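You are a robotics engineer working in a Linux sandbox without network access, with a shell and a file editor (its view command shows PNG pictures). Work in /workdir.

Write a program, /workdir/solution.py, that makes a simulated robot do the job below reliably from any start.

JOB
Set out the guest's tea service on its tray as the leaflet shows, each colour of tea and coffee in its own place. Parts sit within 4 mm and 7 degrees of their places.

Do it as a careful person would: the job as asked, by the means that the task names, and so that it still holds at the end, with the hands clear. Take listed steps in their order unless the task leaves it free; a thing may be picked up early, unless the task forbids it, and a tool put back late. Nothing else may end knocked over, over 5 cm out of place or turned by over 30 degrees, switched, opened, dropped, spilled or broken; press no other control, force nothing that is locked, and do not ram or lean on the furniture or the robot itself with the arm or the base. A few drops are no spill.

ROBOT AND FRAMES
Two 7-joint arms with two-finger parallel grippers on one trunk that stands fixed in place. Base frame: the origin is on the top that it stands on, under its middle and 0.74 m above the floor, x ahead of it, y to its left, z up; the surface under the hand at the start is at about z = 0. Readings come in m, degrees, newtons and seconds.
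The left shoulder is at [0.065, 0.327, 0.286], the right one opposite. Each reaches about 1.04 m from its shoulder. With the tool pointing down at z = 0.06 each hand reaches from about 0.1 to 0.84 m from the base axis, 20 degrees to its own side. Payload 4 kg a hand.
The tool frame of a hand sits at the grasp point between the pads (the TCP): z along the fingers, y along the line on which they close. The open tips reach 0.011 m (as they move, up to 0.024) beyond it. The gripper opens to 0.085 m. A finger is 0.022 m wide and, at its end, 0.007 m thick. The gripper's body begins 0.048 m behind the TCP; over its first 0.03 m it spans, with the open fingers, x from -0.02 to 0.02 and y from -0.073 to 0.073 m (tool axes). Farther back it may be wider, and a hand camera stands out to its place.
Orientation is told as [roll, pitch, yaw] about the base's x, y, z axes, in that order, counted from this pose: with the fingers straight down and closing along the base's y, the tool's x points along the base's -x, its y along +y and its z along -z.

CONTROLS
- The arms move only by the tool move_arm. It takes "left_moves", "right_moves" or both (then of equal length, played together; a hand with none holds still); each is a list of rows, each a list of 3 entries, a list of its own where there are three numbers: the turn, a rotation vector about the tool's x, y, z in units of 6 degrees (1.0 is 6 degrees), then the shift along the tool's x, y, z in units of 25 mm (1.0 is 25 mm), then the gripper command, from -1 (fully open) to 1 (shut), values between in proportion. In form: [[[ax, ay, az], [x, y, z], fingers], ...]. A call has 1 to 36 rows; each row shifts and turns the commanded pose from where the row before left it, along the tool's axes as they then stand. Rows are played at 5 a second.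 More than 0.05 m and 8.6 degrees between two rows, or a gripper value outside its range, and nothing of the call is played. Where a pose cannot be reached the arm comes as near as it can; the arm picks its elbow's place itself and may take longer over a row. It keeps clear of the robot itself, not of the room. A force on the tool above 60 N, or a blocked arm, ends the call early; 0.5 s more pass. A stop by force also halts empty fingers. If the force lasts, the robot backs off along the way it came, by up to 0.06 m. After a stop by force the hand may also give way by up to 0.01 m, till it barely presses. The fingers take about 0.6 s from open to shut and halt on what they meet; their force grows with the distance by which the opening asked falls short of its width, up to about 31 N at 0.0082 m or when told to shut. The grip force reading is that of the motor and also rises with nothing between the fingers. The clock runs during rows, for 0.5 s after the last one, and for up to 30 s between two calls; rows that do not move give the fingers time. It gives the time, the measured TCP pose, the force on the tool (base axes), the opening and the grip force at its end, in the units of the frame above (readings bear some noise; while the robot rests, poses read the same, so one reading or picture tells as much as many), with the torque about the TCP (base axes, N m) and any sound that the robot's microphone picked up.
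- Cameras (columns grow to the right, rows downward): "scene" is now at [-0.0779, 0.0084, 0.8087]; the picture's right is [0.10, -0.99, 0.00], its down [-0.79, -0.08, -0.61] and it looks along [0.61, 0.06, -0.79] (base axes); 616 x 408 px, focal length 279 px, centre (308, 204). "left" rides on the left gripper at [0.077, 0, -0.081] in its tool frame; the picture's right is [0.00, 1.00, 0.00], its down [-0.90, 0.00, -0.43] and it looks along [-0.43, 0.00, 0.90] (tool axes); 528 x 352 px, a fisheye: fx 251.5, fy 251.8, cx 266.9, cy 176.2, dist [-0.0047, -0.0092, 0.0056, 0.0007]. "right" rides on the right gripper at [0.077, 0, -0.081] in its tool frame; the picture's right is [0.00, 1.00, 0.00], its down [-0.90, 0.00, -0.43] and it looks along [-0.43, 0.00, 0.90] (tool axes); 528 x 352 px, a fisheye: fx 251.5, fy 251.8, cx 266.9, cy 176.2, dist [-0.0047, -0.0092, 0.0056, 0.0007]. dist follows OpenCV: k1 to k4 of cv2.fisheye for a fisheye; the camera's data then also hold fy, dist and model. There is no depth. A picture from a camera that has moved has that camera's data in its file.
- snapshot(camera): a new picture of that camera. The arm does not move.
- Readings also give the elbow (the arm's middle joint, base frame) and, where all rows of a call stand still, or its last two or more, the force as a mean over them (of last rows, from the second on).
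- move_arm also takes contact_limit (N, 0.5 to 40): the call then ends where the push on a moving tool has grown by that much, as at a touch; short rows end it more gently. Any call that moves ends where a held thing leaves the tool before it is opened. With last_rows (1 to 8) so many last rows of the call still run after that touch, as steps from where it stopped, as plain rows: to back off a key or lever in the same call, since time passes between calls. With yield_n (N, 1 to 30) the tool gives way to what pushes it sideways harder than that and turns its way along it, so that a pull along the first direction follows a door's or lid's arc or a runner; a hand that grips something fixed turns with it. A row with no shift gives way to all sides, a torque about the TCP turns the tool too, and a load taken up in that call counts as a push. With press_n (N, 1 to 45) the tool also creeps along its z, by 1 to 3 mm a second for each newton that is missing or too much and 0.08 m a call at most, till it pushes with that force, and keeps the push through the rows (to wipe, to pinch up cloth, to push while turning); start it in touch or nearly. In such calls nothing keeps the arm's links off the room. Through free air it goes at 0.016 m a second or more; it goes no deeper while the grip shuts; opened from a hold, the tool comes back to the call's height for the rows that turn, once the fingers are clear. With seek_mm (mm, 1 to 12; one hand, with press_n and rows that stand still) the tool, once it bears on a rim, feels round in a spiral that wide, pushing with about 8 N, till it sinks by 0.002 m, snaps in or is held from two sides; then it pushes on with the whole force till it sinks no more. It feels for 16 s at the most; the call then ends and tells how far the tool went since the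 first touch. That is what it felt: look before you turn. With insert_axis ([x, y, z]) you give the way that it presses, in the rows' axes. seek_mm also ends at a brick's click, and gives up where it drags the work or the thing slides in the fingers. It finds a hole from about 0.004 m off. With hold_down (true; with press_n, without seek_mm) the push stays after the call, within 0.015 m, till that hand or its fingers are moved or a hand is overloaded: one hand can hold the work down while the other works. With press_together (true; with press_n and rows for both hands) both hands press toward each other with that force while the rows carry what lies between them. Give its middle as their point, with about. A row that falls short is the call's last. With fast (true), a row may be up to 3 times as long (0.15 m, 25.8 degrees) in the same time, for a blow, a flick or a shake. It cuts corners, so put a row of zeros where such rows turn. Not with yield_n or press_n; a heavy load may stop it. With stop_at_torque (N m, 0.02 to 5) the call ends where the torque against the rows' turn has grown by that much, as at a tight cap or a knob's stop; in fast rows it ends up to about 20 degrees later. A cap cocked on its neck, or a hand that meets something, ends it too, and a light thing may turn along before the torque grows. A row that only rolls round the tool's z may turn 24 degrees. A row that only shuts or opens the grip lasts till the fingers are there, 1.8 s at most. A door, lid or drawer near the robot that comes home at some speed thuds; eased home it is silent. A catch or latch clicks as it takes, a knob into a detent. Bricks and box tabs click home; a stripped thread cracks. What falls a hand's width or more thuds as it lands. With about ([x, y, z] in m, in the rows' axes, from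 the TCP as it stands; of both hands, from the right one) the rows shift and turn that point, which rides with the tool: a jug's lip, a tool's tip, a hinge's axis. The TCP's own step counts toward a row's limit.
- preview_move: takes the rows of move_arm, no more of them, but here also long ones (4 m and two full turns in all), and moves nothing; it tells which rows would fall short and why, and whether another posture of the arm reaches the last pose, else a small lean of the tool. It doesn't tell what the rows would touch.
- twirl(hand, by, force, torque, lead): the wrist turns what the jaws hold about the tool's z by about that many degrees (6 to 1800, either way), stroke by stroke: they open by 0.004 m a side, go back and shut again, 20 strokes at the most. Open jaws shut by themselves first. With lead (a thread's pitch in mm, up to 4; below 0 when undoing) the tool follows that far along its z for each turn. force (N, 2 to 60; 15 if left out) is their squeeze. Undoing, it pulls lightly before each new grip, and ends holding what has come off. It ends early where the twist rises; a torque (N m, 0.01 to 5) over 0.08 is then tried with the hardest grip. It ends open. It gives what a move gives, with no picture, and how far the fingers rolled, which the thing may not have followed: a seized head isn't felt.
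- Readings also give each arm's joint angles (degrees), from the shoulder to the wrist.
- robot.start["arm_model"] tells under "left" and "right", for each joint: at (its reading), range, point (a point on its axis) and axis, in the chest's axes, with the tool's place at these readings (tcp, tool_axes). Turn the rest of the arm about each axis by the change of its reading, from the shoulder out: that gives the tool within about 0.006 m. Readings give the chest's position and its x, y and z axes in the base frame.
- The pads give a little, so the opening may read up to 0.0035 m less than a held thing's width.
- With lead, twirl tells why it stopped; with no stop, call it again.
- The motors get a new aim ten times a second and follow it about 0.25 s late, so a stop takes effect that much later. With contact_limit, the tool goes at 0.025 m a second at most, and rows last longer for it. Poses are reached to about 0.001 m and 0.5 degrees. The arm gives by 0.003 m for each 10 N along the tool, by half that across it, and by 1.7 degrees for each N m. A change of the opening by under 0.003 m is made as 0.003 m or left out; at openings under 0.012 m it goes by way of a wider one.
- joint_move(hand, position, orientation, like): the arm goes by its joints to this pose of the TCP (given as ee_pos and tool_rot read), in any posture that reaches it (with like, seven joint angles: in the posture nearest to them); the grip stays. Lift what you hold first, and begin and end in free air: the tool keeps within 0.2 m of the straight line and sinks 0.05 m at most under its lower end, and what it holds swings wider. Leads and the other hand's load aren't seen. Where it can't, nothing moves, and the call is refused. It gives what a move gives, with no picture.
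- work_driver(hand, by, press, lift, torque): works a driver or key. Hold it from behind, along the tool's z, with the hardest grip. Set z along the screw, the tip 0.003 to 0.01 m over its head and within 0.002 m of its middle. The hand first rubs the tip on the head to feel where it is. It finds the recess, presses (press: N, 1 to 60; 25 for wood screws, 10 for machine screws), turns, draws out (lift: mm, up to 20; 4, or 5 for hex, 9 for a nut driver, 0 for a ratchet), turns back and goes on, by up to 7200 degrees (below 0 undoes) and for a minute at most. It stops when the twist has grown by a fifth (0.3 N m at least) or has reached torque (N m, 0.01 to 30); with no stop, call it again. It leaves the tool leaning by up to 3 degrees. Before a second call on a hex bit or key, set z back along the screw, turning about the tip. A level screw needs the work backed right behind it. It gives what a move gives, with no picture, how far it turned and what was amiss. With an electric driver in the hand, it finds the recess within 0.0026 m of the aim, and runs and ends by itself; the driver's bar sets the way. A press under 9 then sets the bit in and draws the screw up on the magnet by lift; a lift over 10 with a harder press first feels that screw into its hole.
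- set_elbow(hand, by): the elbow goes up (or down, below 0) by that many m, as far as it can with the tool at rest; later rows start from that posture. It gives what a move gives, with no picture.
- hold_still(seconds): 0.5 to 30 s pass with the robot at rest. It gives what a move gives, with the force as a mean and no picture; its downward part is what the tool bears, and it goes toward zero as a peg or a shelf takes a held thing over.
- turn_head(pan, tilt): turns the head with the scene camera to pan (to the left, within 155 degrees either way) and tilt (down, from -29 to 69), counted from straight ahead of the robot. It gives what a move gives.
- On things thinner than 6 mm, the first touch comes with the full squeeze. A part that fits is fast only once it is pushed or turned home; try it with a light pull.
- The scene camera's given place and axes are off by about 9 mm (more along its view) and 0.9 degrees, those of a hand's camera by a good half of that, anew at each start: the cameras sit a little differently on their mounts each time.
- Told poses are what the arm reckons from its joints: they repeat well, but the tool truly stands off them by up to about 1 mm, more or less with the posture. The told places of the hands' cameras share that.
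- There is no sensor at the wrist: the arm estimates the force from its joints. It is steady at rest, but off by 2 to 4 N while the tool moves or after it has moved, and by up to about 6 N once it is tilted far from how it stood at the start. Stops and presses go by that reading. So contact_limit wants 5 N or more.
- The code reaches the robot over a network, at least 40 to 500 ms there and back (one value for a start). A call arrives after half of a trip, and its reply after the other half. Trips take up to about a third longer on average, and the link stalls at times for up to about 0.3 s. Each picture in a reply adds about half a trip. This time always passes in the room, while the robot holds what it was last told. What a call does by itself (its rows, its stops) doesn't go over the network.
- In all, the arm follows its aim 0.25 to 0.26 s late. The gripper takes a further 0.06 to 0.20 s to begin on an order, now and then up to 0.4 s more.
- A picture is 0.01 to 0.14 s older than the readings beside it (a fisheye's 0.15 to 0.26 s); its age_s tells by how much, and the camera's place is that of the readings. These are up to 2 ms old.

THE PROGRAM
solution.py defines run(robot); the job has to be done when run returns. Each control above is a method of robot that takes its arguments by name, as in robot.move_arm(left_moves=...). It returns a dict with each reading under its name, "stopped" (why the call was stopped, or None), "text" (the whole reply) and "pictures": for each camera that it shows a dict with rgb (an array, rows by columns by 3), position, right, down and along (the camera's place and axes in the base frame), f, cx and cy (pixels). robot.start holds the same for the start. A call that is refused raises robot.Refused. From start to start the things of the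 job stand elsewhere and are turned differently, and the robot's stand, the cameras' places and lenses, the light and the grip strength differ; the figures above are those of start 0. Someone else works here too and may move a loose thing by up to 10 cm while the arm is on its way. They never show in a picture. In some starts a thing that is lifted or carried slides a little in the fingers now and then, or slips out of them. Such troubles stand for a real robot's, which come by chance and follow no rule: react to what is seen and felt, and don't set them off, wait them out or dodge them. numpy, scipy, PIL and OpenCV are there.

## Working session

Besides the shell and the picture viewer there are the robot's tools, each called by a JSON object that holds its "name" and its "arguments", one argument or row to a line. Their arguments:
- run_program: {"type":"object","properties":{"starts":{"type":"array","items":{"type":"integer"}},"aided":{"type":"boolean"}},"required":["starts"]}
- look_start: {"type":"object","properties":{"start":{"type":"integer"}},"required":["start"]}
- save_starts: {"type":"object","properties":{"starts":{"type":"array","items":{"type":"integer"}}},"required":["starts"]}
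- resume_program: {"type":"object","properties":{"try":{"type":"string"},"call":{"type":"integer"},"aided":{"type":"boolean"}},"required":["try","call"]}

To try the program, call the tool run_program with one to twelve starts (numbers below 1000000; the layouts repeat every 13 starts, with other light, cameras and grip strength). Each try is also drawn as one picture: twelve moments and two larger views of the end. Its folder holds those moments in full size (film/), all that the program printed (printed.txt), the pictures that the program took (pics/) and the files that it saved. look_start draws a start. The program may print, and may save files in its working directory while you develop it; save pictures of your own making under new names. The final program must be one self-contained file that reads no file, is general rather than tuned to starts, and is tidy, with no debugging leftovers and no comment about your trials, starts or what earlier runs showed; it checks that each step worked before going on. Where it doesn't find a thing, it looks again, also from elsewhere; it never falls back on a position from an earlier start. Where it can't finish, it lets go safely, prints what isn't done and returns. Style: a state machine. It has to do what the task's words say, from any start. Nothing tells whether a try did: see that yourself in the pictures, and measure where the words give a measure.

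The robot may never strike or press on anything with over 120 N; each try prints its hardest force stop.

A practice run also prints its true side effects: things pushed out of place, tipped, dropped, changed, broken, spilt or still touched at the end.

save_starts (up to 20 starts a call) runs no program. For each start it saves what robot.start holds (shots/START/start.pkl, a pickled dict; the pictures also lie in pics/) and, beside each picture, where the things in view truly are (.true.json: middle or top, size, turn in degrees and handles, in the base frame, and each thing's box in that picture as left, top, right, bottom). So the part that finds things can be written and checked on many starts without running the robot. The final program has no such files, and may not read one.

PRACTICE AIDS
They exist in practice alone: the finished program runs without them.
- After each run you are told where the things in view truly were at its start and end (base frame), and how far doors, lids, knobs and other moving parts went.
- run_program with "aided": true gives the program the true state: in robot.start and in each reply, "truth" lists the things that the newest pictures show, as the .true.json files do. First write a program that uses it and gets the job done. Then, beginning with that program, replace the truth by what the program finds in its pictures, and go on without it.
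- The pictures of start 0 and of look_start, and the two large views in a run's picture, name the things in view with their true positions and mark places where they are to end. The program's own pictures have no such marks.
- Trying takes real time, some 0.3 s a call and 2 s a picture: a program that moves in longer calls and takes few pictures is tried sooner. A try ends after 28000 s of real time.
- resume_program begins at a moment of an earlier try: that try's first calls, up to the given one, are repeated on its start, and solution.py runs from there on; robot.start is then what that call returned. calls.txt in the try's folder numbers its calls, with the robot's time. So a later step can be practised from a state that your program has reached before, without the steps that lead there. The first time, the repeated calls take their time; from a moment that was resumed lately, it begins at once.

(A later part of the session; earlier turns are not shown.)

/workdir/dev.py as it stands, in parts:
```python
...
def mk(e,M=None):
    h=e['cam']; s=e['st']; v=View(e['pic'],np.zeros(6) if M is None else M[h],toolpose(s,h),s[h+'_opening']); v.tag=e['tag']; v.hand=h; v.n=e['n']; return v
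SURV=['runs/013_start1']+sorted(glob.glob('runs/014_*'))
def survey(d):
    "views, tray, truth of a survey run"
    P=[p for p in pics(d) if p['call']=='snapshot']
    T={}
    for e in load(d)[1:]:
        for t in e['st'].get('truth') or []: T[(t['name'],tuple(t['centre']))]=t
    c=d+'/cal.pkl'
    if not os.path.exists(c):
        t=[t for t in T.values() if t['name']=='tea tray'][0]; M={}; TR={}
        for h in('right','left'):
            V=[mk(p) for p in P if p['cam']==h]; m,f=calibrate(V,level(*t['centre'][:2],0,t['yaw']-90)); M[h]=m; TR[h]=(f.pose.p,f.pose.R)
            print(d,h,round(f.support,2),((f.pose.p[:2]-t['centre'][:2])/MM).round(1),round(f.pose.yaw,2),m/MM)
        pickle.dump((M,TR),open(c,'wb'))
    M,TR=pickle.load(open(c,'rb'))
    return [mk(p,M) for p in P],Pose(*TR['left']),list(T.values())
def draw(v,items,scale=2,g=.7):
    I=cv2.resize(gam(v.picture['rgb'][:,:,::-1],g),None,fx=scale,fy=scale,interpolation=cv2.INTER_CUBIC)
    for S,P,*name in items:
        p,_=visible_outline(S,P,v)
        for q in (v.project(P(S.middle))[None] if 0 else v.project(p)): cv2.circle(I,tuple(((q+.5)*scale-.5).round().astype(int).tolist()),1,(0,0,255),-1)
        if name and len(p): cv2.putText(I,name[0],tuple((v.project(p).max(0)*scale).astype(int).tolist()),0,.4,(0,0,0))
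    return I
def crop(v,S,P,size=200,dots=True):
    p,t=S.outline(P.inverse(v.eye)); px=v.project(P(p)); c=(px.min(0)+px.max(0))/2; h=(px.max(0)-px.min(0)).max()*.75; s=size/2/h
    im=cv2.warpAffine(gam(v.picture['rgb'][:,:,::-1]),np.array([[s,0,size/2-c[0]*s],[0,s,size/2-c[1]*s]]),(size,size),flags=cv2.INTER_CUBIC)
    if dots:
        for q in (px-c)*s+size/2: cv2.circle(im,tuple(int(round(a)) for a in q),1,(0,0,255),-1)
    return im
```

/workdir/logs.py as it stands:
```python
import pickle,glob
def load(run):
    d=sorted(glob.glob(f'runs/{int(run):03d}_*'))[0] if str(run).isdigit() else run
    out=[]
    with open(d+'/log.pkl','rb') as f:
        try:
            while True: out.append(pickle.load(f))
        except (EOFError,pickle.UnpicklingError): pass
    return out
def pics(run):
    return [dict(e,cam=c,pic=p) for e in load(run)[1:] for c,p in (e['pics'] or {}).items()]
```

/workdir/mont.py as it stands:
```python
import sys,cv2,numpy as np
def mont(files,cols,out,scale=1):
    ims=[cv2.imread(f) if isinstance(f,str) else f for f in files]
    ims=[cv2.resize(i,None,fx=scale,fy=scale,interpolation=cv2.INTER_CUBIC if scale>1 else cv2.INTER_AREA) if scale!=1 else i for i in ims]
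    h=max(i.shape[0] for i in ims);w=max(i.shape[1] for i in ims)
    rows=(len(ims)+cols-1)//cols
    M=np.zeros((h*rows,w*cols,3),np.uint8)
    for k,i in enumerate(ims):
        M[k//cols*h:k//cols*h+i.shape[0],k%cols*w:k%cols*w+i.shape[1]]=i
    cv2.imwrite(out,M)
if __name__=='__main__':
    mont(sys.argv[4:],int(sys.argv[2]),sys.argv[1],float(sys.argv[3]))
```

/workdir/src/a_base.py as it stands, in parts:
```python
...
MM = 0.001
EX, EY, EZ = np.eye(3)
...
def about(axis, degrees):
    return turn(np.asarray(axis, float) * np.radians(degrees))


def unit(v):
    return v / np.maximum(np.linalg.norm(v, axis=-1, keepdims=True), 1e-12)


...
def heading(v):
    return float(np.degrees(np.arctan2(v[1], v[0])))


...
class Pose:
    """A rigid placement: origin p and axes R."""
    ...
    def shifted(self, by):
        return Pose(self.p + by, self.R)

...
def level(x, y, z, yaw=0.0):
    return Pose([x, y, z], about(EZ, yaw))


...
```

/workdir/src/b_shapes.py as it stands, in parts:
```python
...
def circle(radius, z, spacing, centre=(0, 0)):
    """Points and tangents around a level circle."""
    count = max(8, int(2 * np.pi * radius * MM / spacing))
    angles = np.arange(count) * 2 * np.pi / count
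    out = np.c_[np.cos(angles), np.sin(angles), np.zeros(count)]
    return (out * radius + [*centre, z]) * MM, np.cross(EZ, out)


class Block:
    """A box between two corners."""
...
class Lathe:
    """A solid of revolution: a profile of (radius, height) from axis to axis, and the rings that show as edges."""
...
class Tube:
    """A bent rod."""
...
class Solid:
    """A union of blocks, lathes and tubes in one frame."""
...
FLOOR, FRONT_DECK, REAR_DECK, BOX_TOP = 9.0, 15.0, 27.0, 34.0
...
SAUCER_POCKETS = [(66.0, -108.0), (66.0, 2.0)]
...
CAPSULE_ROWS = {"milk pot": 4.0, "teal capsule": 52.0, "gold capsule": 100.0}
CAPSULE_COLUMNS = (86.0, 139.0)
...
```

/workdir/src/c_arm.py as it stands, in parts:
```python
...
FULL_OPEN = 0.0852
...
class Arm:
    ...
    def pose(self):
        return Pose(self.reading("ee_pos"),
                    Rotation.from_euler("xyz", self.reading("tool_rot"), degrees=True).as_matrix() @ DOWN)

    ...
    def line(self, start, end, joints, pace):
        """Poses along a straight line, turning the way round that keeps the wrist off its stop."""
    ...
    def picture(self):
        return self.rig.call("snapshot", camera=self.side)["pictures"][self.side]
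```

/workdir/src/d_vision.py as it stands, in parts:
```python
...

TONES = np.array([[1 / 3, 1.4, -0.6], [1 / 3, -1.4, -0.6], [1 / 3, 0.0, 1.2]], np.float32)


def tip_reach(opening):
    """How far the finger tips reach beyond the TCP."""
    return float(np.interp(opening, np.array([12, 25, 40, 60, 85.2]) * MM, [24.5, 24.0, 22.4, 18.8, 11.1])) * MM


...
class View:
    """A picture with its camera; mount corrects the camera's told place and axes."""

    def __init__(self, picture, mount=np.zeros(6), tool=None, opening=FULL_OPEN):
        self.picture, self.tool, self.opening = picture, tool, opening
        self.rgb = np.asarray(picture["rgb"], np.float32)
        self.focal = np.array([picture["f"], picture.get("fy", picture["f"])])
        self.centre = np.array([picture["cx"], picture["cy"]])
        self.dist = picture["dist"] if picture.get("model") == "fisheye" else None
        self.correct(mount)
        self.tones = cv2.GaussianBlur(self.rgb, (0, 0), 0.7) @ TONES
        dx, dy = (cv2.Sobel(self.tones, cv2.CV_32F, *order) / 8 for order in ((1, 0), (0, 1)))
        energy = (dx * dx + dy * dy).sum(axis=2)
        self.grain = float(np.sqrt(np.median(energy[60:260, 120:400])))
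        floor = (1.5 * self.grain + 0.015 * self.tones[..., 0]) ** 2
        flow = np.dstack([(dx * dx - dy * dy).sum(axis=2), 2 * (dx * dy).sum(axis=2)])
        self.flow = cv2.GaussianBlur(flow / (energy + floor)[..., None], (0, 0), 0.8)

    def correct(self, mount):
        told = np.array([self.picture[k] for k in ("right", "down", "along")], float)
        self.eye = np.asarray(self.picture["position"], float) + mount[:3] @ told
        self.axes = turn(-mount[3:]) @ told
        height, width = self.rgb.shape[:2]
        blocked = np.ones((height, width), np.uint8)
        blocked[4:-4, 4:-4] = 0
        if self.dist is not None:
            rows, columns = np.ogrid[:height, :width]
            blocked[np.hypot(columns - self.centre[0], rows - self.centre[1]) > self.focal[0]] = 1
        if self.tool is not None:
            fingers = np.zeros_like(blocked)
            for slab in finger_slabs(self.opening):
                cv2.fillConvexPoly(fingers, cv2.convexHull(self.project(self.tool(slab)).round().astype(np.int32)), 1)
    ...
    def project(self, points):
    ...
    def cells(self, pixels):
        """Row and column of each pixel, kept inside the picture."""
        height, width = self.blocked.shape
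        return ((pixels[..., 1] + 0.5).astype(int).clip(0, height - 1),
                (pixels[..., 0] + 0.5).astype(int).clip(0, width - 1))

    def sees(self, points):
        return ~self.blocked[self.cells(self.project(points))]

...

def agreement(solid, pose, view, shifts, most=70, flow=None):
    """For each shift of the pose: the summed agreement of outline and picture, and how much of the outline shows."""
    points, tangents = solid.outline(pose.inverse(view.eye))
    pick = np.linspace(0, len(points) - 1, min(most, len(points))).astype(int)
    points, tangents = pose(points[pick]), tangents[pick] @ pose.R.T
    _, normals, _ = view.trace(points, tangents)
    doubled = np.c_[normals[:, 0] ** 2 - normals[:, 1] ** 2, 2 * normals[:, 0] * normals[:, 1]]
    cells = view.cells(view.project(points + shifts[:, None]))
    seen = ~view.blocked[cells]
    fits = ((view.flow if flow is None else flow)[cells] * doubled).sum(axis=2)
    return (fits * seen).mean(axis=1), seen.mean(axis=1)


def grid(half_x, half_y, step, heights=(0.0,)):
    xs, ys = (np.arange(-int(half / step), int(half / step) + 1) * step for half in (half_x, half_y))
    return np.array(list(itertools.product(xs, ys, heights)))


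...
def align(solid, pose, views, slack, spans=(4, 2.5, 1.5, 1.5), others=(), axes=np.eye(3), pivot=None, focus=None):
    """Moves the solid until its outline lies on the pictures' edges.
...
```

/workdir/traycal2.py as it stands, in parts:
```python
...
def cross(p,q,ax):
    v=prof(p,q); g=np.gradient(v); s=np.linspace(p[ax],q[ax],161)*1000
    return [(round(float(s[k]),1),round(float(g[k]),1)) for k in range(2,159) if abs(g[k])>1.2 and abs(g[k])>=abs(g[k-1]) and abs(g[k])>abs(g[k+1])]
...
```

View /workdir/v/a.png

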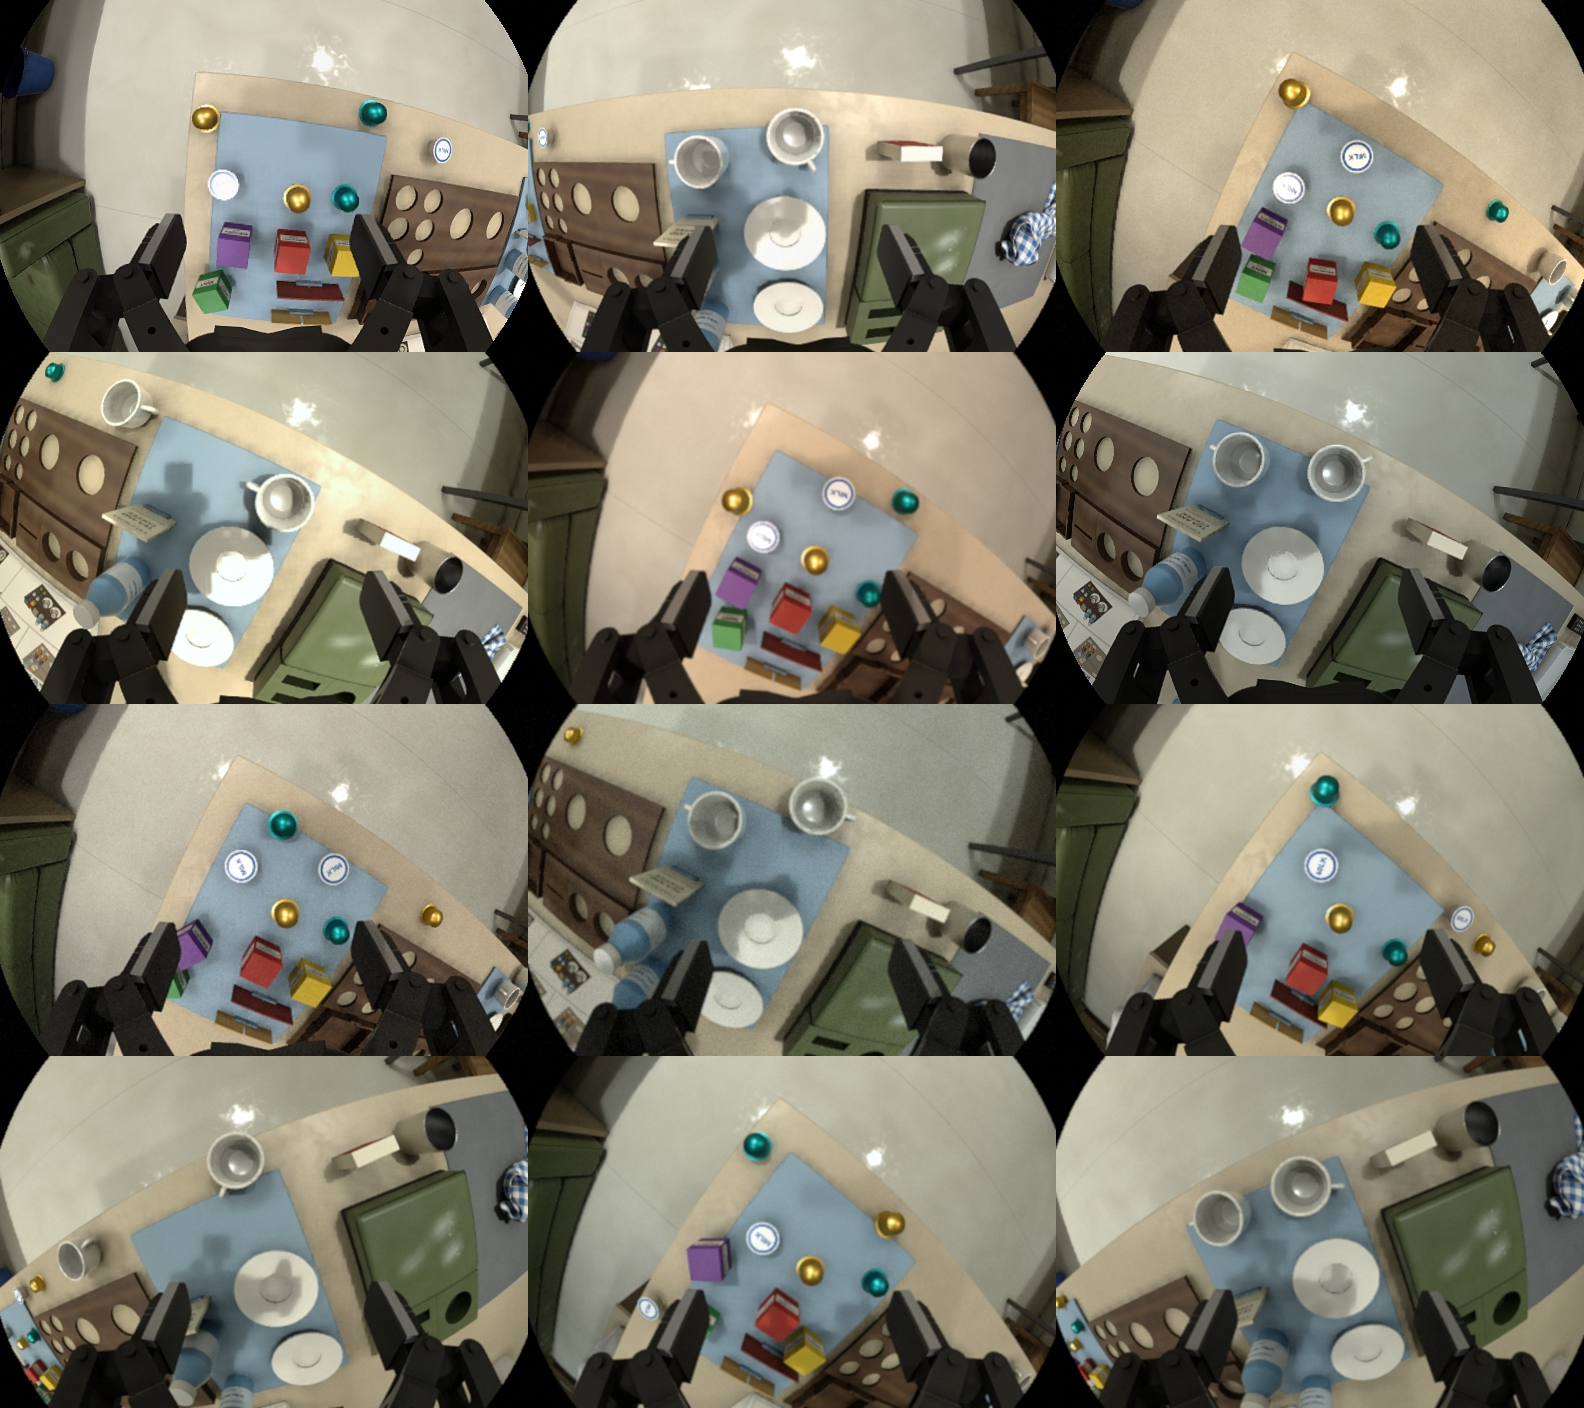

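```bash
cd /workdir && cat >> src/b_shapes.py <<'E'

LOWER_DIVIDER = Solid(Block((-48.5, -1.5, 0), (48.5, 1.5, 32)))
UPPER_DIVIDER = Solid(Block((-48.5, -1.5, 0), (48.5, 1.5, 40)))
CARD = Solid(Block((-30, -2, 0), (30, 2, 85)))
CARTON = Solid(Block((-19, -19, 0), (19, 19, 50)))
CAPSULE = Solid(Lathe([(0, 0), (18.1, 0), (18.1, 1), (14.9, 1), (13.4, 22.8), (5.8, 28.5), (0, 28.5)],
                      rings=[2, 4, 5], walls=[3, 4]))
MILK_POT = Solid(Lathe([(0, 0), (13.6, 0), (16.3, 25), (18.4, 25), (18.4, 26), (0, 26)],
                       rings=[1, 4, (16.3, 26), (13.8, 26)], walls=[1]))
BOTTLE = Solid(Lathe([(0, 0), (25.2, 0), (25.2, 85), (12.1, 113), (12.1, 119), (14.5, 119), (14.5, 132), (0, 132)],
                     rings=[1, 5, 6, (25.2, 32.5), (25.2, 73)], walls=[1, 2, 5]))
SAUCER = Solid(Lathe([(0, 0), (28, 0), (28, 8.3), (52.2, 17), (52.2, 20), (19.9, 12), (19.9, 9), (0, 9)],
                     rings=[4, 5], walls=[]))
CUP = Solid(Lathe([(0, 0), (17.6, 0), (23.3, 9.7), (29.3, 56), (26, 56), (20.5, 11), (15, 4), (0, 4)],
                  rings=[1, 3, 4], walls=[1, 2]),
            Tube([(27, 0, 47), (37, 0, 47), (42, 0, 41), (42, 0, 27), (37, 0, 21), (25, 0, 21)], 3))
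E
cat > t.py <<'E'
from dev import *
SOL={'lower divider':LOWER_DIVIDER,'upper divider':UPPER_DIVIDER,'welcome card':CARD,'coffee capsule':CAPSULE,'small water bottle':BOTTLE,'saucer':SAUCER,'coffee cup':CUP}
def truepose(t):
    S=SOL.get(t['name'],CARTON); P=level(*t['centre'][:2],t['foot_top_z'][0],t['yaw'])
    if S is CUP: P=P@Pose([-.0083,0,0])
    return S,P
def feat(v): 
    L=np.log(cv2.GaussianBlur(v.rgb,(0,0),1)+6); return np.dstack([L.mean(2),L[...,0]-L[...,1],L[...,2]-L[...,1]])
if __name__=='__main__':
  D={}; rng=np.random.default_rng(0)
  for d in SURV:
    V,tray,T=survey(d)
    deck=tray(np.c_[rng.uniform(-.015,.03,300),rng.uniform(-.16,.05,300),np.full(300,.015)])
    W={h:np.median(np.vstack([feat(v)[v.cells(v.project(deck))][v.sees(deck)] for v in V if v.hand==h and v.tag=='cal']),0) for h in('left','right')}
    for v in V:
        if v.tag!='survey': continue
        F=feat(v); ref=np.median(F[...,0][~v.blocked]); F=F-[ref,*W[v.hand][1:]]
        def add(n,p):
            p=p[v.sees(p)]
            if len(p) and np.linalg.norm((p.mean(0)-v.eye)[:2])<.2: D.setdefault(n,[]).append(F[v.cells(v.project(p))])
        add('deck',deck[:30]); add('table',tray(np.c_[rng.uniform(.14,.2,30),rng.uniform(-.06,.06,30),np.zeros(30)])); add('floor',tray(np.c_[rng.uniform(.25,.3,30),rng.uniform(-.4,.4,30),np.zeros(30)]))
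        add('mat',tray(np.c_[rng.uniform(-.03,-.015,30),rng.uniform(.23,.3,30),np.full(30,.009)]))
        for t in T:
            if t['tilt'] or t['name']=='tea tray': continue
            S,P=truepose(t); p=S.middle+(S.skin[rng.integers(len(S.skin),size=40)]-S.middle)*rng.uniform(0,.75,(40,1)); add(t['name'],P(p))
        for n,y in(('teal',.226),):
            if '13' in d[-2:] or '15' in d[-2:] or '17' in d[-2:] or '18' in d[-2:]: add(n,tray([.083,y,.022])+rng.uniform(-.006,.006,(40,3)))
  for n,a in D.items():
    a=np.vstack(a); print(n.ljust(20),len(a),*[np.percentile(a[:,k],[5,25,50,75,95]).round(2) for k in range(3)])
E
python t.py
```

```text
table                330 [-0.19  0.01  0.06  0.08  0.11] [-0.14 -0.08 -0.07 -0.06 -0.05] [-0.04 -0.03 -0.02 -0.01  0.05]
floor                377 [-0.31  0.04  0.09  0.16  0.3 ] [-0.14 -0.14 -0.13 -0.12 -0.11] [0.03 0.04 0.05 0.06 0.08]
coffee cup           1355 [-0.66 -0.31 -0.12  0.08  0.38] [-0.15 -0.14 -0.13 -0.12 -0.11] [0.02 0.06 0.07 0.09 0.13]
coffee capsule       1241 [-0.88 -0.47 -0.06  0.12  0.27] [-0.09 -0.02  0.03  0.06  0.1 ] [-0.92 -0.73 -0.59 -0.48 -0.3 ]
breakfast tea carton 840 [-1.02 -0.75 -0.62 -0.42 -0.36] [0.5  0.65 0.69 0.75 0.88] [-0.02  0.01  0.02  0.03  0.06]
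camomile tea carton  507 [-0.78 -0.3  -0.22 -0.18 -0.03] [-0.01  0.01  0.02  0.02  0.04] [-0.97 -0.88 -0.85 -0.8  -0.56]
mat                  330 [-0.55 -0.35 -0.17 -0.08  0.04] [-0.29 -0.28 -0.27 -0.26  0.67] [0.01 0.2  0.21 0.22 0.24]
lower divider        440 [-0.81 -0.7  -0.61 -0.51 -0.35] [-0.12 -0.03  0.01  0.05  0.06] [-0.35 -0.29 -0.2  -0.11  0.04]
upper divider        440 [-1.21 -1.03 -0.91 -0.85 -0.66] [0.   0.17 0.25 0.3  0.35] [0.07 0.1  0.13 0.15 0.19]
mint tea carton      425 [-0.68 -0.32 -0.3  -0.22 -0.2 ] [-0.63 -0.6  -0.57 -0.55 -0.52] [-0.34 -0.3  -0.29 -0.27 -0.25]
berry tea carton     793 [-0.78 -0.39 -0.27 -0.19 -0.13] [0.12 0.16 0.17 0.19 0.25] [0.54 0.58 0.6  0.64 0.72]
saucer               2132 [-0.03  0.35  0.44  0.5   0.6 ] [-0.15 -0.14 -0.13 -0.12 -0.12] [0.06 0.07 0.08 0.11 0.18]
welcome card         820 [-0.51 -0.35 -0.14  0.27  0.38] [-0.16 -0.14 -0.12 -0.1  -0.09] [-0.05 -0.01  0.01  0.03  0.07]
small water bottle   1534 [-0.48 -0.3  -0.15 -0.04  0.28] [-0.43 -0.39 -0.37 -0.3  -0.13] [0.08 0.21 0.25 0.28 0.3 ]
deck                 295 [-0.99 -0.83 -0.76 -0.69 -0.53] [0.02 0.06 0.07 0.09 0.11] [-0.14 -0.11 -0.09 -0.06 -0.02]
teal                 288 [-1.63 -1.35 -0.89 -0.58 -0.21] [-2.08 -1.86 -1.6  -1.08 -0.38] [0.06 0.12 0.14 0.18 0.22]
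```

```bash
cd /workdir
python - <<'E'
from dev import *
I=[]
for d in (SURV[1],SURV[2]):
    V,tray,T=survey(d); S=[v for v in V if v.tag=='survey']
    S.sort(key=lambda v:v.eye[0]); 
    for v in [[v for v in V if v.tag=='leaflet'][0],S[0],S[1]]:
        im=v.picture['rgb'][:,:,::-1].copy(); I.append(im); print(v.eye-tray.p)
        for x in range(0,528,50): cv2.line(im,(x,0),(x,5),(0,255,255))
        for y in range(0,352,50): cv2.line(im,(0,y),(5,y),(0,255,255))
mont(I,3,'v/a.png',1)
E
```

```text
[-0.0511 -0.0362  0.3994]
[-0.0972 -0.3416  0.4341]
[0.0336 0.2817 0.3198]
[-0.0381 -0.0026  0.3939]
[-0.126  -0.3047  0.4242]
[0.0262 0.314  0.3134]
```

View /workdir/v/a.png

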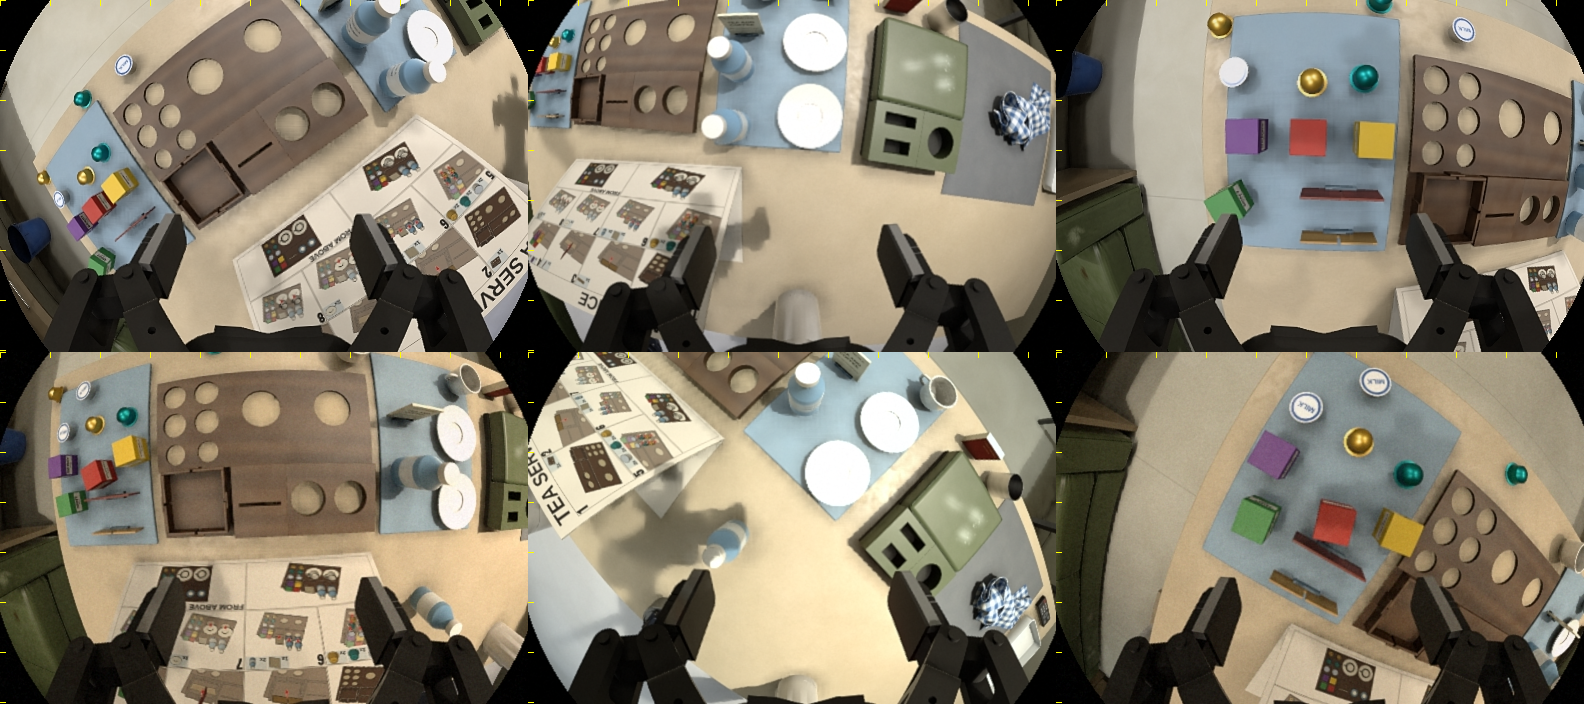

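```bash
cd /workdir && python - <<'E'
from dev import *
from scipy.optimize import least_squares
V,tray,T=survey(SURV[2]); S=sorted([v for v in V if v.tag=='survey'],key=lambda v:v.eye[0]); vl=[v for v in V if v.tag=='leaflet'][0]
def hitz(v,px,z): return np.r_[least_squares(lambda q:v.project(np.r_[q,z])-px,v.eye[:2]).x,z]
a,b,c=hitz(vl,[130,210],.003),hitz(vl,[372,201],.003),hitz(S[0],[194,88],.003); print(a,b,c,np.linalg.norm(a-b),heading(a-b))
n=np.cross(unit(a-b),EZ)
r=least_squares(lambda q:S[0].project(c-n*q[0]+EZ*q[1])-[37,188],[.15,.26]); print(r.x,r.fun,np.hypot(*r.x),np.degrees(np.arctan2(r.x[1],r.x[0])))
W=np.linalg.norm(a-b)/MM; L=np.hypot(*r.x)/MM; ang=np.degrees(np.arctan2(r.x[1],r.x[0]))
LF=Solid(Block((-L,-W/2,-1),(0,W/2,0)))
I=[]
for d in SURV:
    V,tray,T=survey(d); V=[v for v in V if v.tag!='cal']; t0=time.time()
    G=grid(.06,.06,.003); best=(0,)
    for yaw in np.arange(-12,12.1,1):
        P=tray@Pose([-.18,0,.003],about(EZ,yaw)@about(EY,ang)); sc=[agreement(LF,P,v,G,100) for v in V]; s=sum(a for a,_ in sc)/(sum(b for _,b in sc)+.2); k=s.argmax(); best=max(best,(s[k],yaw,k,P.shifted(G[k])),key=lambda b:b[0])
    f=align(LF,best[3],V,(10,10,3,0,0,3)); print(d,round(best[0],2),best[1],f.pose.p-tray.p,round(f.pose.yaw,1),round(f.support,2),round(time.time()-t0,1))
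    I.append(draw(min(V,key=lambda v:v.eye[0]),[(LF,f.pose)],1))
mont(I,4,'v/a.png',.75)
E
```

```text
[0.355  0.5702 0.003 ] [0.3552 0.1345 0.003 ] [0.3551 0.1418 0.003 ] 0.4356669107509319 90.02631581476241
[0.1543 0.2518] [0. 0.] 0.29529295175418496 58.49686458119638
runs/013_start1 0.41 2.0 [-0.1707  0.0538  0.0114] 2.1 0.84 4.6
runs/014_start13 0.45 4.0 [-0.1961 -0.0403  0.0064] 3.9 0.7 4.1
runs/014_start15 0.44 1.0 [-0.1705  0.0451  0.0079] 0.4 0.81 4.0
runs/014_start17 0.4 4.0 [-0.1789  0.0558  0.0084] 3.5 0.75 3.5
runs/014_start18 0.39 2.0 [-0.1878  0.0503  0.008 ] 2.1 0.82 4.3
runs/014_start19 0.39 4.0 [-0.1974 -0.0617  0.0092] 4.1 0.75 3.6
runs/014_start21 0.43 -3.0 [-0.1528  0.0183  0.0076] -2.1 0.72 3.6
runs/014_start22 0.34 0.0 [-0.1567 -0.056   0.0091] -0.1 0.65 3.7
runs/014_start23 0.36 2.0 [-0.1938  0.0193  0.009 ] 1.9 0.71 3.7
runs/014_start24 0.48 -6.0 [-0.2233 -0.0081  0.004 ] -5.6 0.77 3.6
runs/014_start25 0.39 6.0 [-0.1746  0.0483  0.0082] 5.4 0.81 3.4
```

View /workdir/v/a.png

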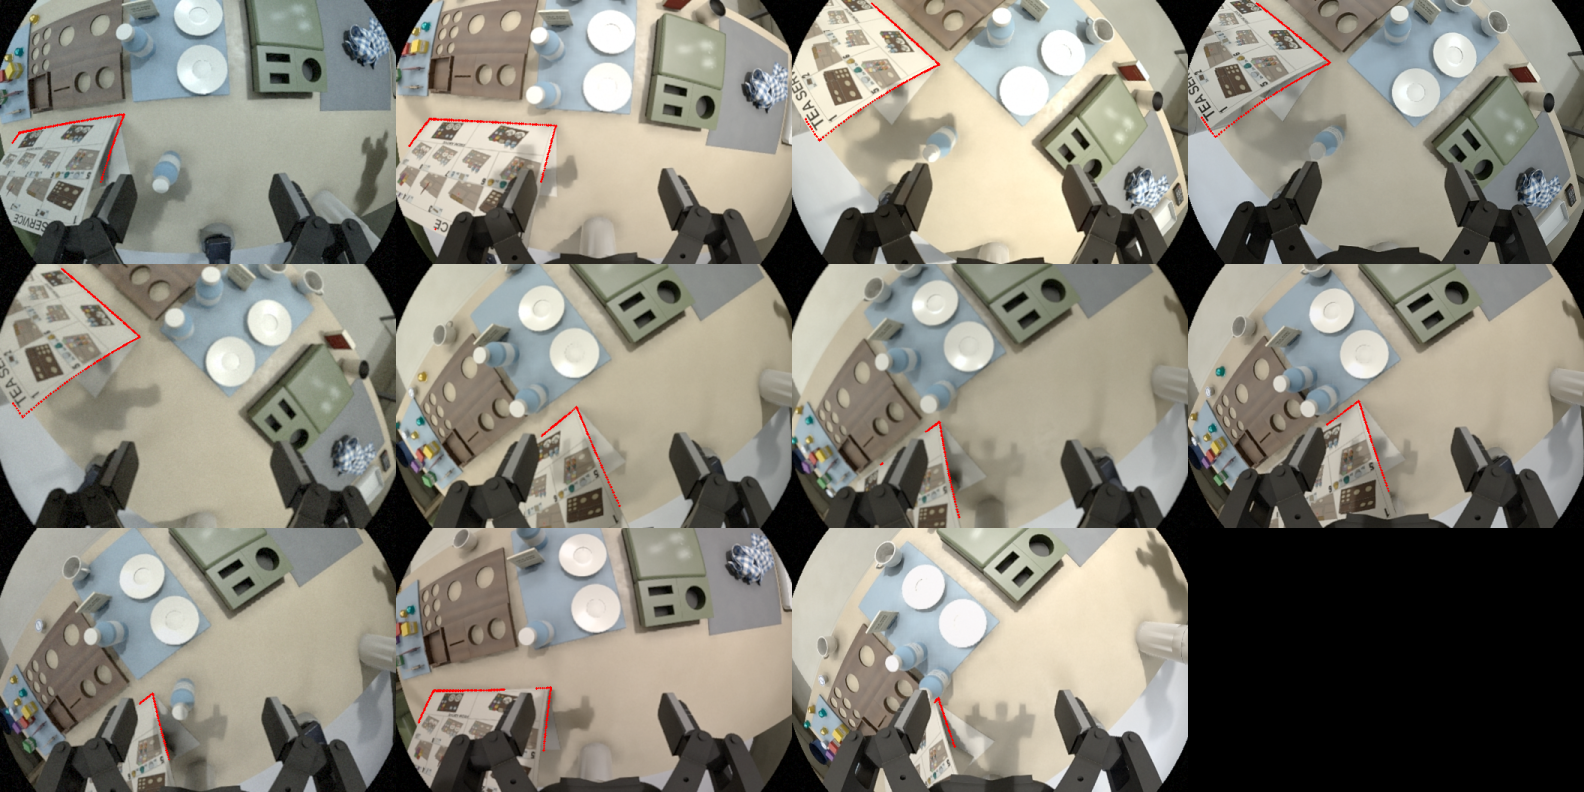

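```bash
cd /workdir && python - <<'E'
s=open('src/b_shapes.py').read()
s=s.replace("""CUP = Solid(Lathe([(0, 0), (17.6, 0), (23.3, 9.7), (29.3, 56), (26, 56), (20.5, 11), (15, 4), (0, 4)],
                  rings=[1, 3, 4], walls=[1, 2]),
            Tube([(27, 0, 47), (37, 0, 47), (42, 0, 41), (42, 0, 27), (37, 0, 21), (25, 0, 21)], 3))
""","""CUP_BODY = Solid(Lathe([(0, 0), (17.6, 0), (23.3, 9.7), (29.3, 56), (26, 56), (20.5, 11), (15, 4), (0, 4)],
                       rings=[1, 3, 4], walls=[1, 2]))
CUP = Solid(*CUP_BODY.pieces, Tube([(27, 0, 47), (37, 0, 47), (42, 0, 41), (42, 0, 27), (37, 0, 21), (25, 0, 21)], 3))
LEAFLET = Solid(Block((-297, -216, -1), (0, 216, 0)))
LEAFLET_STAND = Solid(Block((-305, -224, -15), (5, 224, 5)))
MAT = 9 * MM
""")
open('src/b_shapes.py','w').write(s)
s=open('src/d_vision.py').read()
s=s.replace('''    """A picture with its camera; mount corrects the camera's told place and axes."""

    def __init__(self, picture, mount=np.zeros(6), tool=None, opening=FULL_OPEN):
        self.picture, self.tool, self.opening = picture, tool, opening
''','''    """A picture with its camera; mount corrects the camera's told place and axes, cast its colours."""

    def __init__(self, picture, mount=np.zeros(6), cast=np.zeros(2), tool=None, opening=FULL_OPEN):
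        self.picture, self.cast, self.tool, self.opening = picture, cast, tool, opening
''')
s=s.replace('''        self.flow = cv2.GaussianBlur(flow / (energy + floor)[..., None], (0, 0), 0.8)
''','''        self.flow = cv2.GaussianBlur(flow / (energy + floor)[..., None], (0, 0), 0.8)
        soft = cv2.GaussianBlur(self.rgb, (0, 0), 1.2)
        logs = np.log(soft + 6)
        self.chroma, self.glare = logs[..., ::2] - logs[..., 1:2], soft.min(axis=2) > 225
        self.maps = {}

    def likeness(self, hue):
        """How like the hue each pixel is, from 0 to 1."""
        if hue not in self.maps:
            pale, deep, spread = (np.array(part) for part in hue)
            apart = (self.chroma - self.cast) * ~self.glare[..., None] - pale
            apart -= np.clip(apart @ (deep - pale) / np.sum((deep - pale) ** 2), 0, 1)[..., None] * (deep - pale)
            self.maps[hue] = np.exp(-0.5 * (apart ** 2).sum(axis=2) / spread ** 2).astype(np.float32)
        return self.maps[hue]
''')
s=s.replace("most=70, flow=None):","most=70):").replace("((view.flow if flow is None else flow)[cells] * doubled)","(view.flow[cells] * doubled)")
s+='''

def colour_cast(views, tray):
    """A camera's colour cast, from the pale floors of the tray's pockets."""
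    centres = SAUCER_POCKETS + [(row, column) for row in CAPSULE_ROWS.values() for column in CAPSULE_COLUMNS]
    points = tray(np.vstack([circle(6, FLOOR, MM, centre)[0] for centre in centres]))
    samples = [view.chroma[view.cells(view.project(points[view.sees(points)]))] for view in views]
    return np.median(np.vstack(samples), axis=0) - POCKET_HUE
'''
s=s.replace("def tip_reach","POCKET_HUE = np.array([0.09, -0.125])\n\n\ndef tip_reach",1).replace("np.float32)\n\n\nPOCKET_HUE","np.float32)\nPOCKET_HUE")
open('src/d_vision.py','w').write(s)
s=open('dev.py').read()
s=s.replace("M[h],toolpose","M[h],np.zeros(2),toolpose")
s=s.replace("    return [mk(p,M) for p in P],Pose(*TR['left']),list(T.values())","""    V=[mk(p,M) for p in P]; tray=Pose(*TR['left'])
    for h in M:
        c=colour_cast([v for v in V if v.hand==h and v.tag=='cal'],tray)
        for v in V:
            if v.hand==h: v.cast=c
    return V,tray,list(T.values())""")
open('dev.py','w').write(s)
E
cat > t.py <<'E'
from dev import *
SOL={'lower divider':LOWER_DIVIDER,'upper divider':UPPER_DIVIDER,'welcome card':CARD,'coffee capsule':CAPSULE,'small water bottle':BOTTLE,'saucer':SAUCER,'coffee cup':CUP}
def truepose(t):
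    S=SOL.get(t['name'],CARTON); P=level(*t['centre'][:2],t['foot_top_z'][0],t['yaw'])
    if S is CUP: P=P@Pose([-.0083,0,0])
    return S,P
if __name__=='__main__':
  D={}; rng=np.random.default_rng(0)
  for d in SURV:
    V,tray,T=survey(d); E={}
    deck=tray(np.c_[rng.uniform(-.015,.03,300),rng.uniform(-.16,.05,300),np.full(300,.015)])
    for v in V:
        if v.tag!='survey': continue
        F=(v.chroma-v.cast)*~v.glare[...,None]
        def add(n,p):
            p=p[v.sees(p)]
            if len(p) and np.linalg.norm((p.mean(0)-v.eye)[:2])<.2: D.setdefault(n,[]).append(F[v.cells(v.project(p))]); E.setdefault(n,[]).append(D[n][-1])
        add('deck',deck[:30]); add('table',tray(np.c_[rng.uniform(.14,.2,30),rng.uniform(-.06,.06,30),np.zeros(30)])); add('floor',tray(np.c_[rng.uniform(.25,.3,30),rng.uniform(-.4,.4,30),np.zeros(30)]))
        add('mat',tray(np.c_[rng.uniform(-.03,-.015,30),rng.uniform(.23,.3,30),np.full(30,.009)]))
        for t in T:
            if t['tilt'] or t['name']=='tea tray': continue
            S,P=truepose(t); p=S.middle+(S.skin[rng.integers(len(S.skin),size=40)]-S.middle)*rng.uniform(0,.75,(40,1)); add(t['name'],P(p))
    print(d[-7:],*[np.median(np.vstack(E[n]),0).round(2) for n in('table','coffee cup','saucer','welcome card','mat','small water bottle')])
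  for n,a in D.items():
    a=np.vstack(a); print(n.ljust(20),len(a),*[np.percentile(a[:,k],[5,25,50,75,95]).round(2) for k in range(2)])
E
python t.py
```

```text
_start1 [ 0.09 -0.11] [ 0.02 -0.02] [ 0.03 -0.01] [ 0.03 -0.09] [-0.14  0.13] [-0.23  0.17]
start13 [ 0.09 -0.11] [ 0.03 -0.01] [0. 0.] [ 0.   -0.07] [-0.11  0.13] [-0.19  0.17]
start15 [ 0.09 -0.11] [ 0.03 -0.01] [0. 0.] [ 0.   -0.07] [ 0.82 -0.08] [-0.18  0.16]
start17 [ 0.09 -0.11] [ 0.02 -0.01] [ 0.02 -0.  ] [ 0.04 -0.08] [-0.11  0.13] [-0.22  0.16]
start18 [ 0.09 -0.11] [ 0.03 -0.01] [ 0.03 -0.01] [ 0.05 -0.08] [-0.12  0.12] [-0.23  0.17]
start19 [ 0.08 -0.11] [ 0.02 -0.01] [ 0.02 -0.01] [ 0.04 -0.07] [-0.1  0.1] [-0.23  0.18]
start21 [ 0.09 -0.11] [ 0.03 -0.02] [ 0.03 -0.01] [ 0.05 -0.09] [-0.12  0.13] [-0.23  0.18]
start22 [ 0.09 -0.11] [ 0.03 -0.01] [ 0.03 -0.01] [ 0.05 -0.08] [-0.11  0.12] [-0.23  0.18]
start23 [ 0.09 -0.11] [ 0.03 -0.02] [ 0.02 -0.03] [ 0.05 -0.09] [0.01 0.13] [-0.23  0.16]
start24 [ 0.09 -0.11] [0.03 0.  ] [0.03 0.  ] [ 0.05 -0.07] [-0.12  0.13] [-0.19  0.17]
start25 [ 0.08 -0.1 ] [ 0.03 -0.01] [0. 0.] [ 0.02 -0.02] [-0.12  0.13] [-0.21  0.18]
table                330 [0.07 0.09 0.09 0.09 0.09] [-0.12 -0.11 -0.11 -0.11 -0.07]
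floor                434 [0.02 0.02 0.02 0.03 0.03] [-0.05 -0.04 -0.03 -0.03 -0.02]
coffee cup           1356 [0.   0.02 0.03 0.03 0.04] [-0.06 -0.03 -0.01  0.    0.02]
coffee capsule       1247 [0.06 0.13 0.18 0.21 0.26] [-0.99 -0.8  -0.67 -0.54 -0.37]
breakfast tea carton 840 [0.55 0.8  0.85 0.9  1.03] [-0.11 -0.08 -0.07 -0.05 -0.02]
camomile tea carton  504 [0.13 0.17 0.17 0.18 0.18] [-1.07 -0.98 -0.93 -0.89 -0.48]
mat                  330 [-0.14 -0.12 -0.11 -0.11  0.83] [-0.08  0.12  0.12  0.13  0.14]
lower divider        440 [0.   0.12 0.16 0.2  0.22] [-0.43 -0.37 -0.26 -0.17 -0.  ]
upper divider        440 [0.12 0.3  0.39 0.45 0.52] [-0.02  0.01  0.04  0.07  0.11]
mint tea carton      426 [-0.47 -0.44 -0.42 -0.4  -0.37] [-0.42 -0.39 -0.37 -0.36 -0.32]
berry tea carton     795 [0.19 0.31 0.32 0.35 0.42] [0.27 0.49 0.51 0.54 0.65]
saucer               2129 [0.   0.   0.02 0.03 0.03] [-0.03 -0.01 -0.    0.    0.01]
welcome card         824 [-0.02  0.01  0.04  0.05  0.06] [-0.12 -0.1  -0.08 -0.06 -0.01]
small water bottle   1525 [-0.26 -0.24 -0.22 -0.13  0.03] [-0.    0.12  0.17  0.19  0.2 ]
deck                 309 [0.17 0.2  0.23 0.25 0.28] [-0.24 -0.2  -0.18 -0.15 -0.1 ]
```

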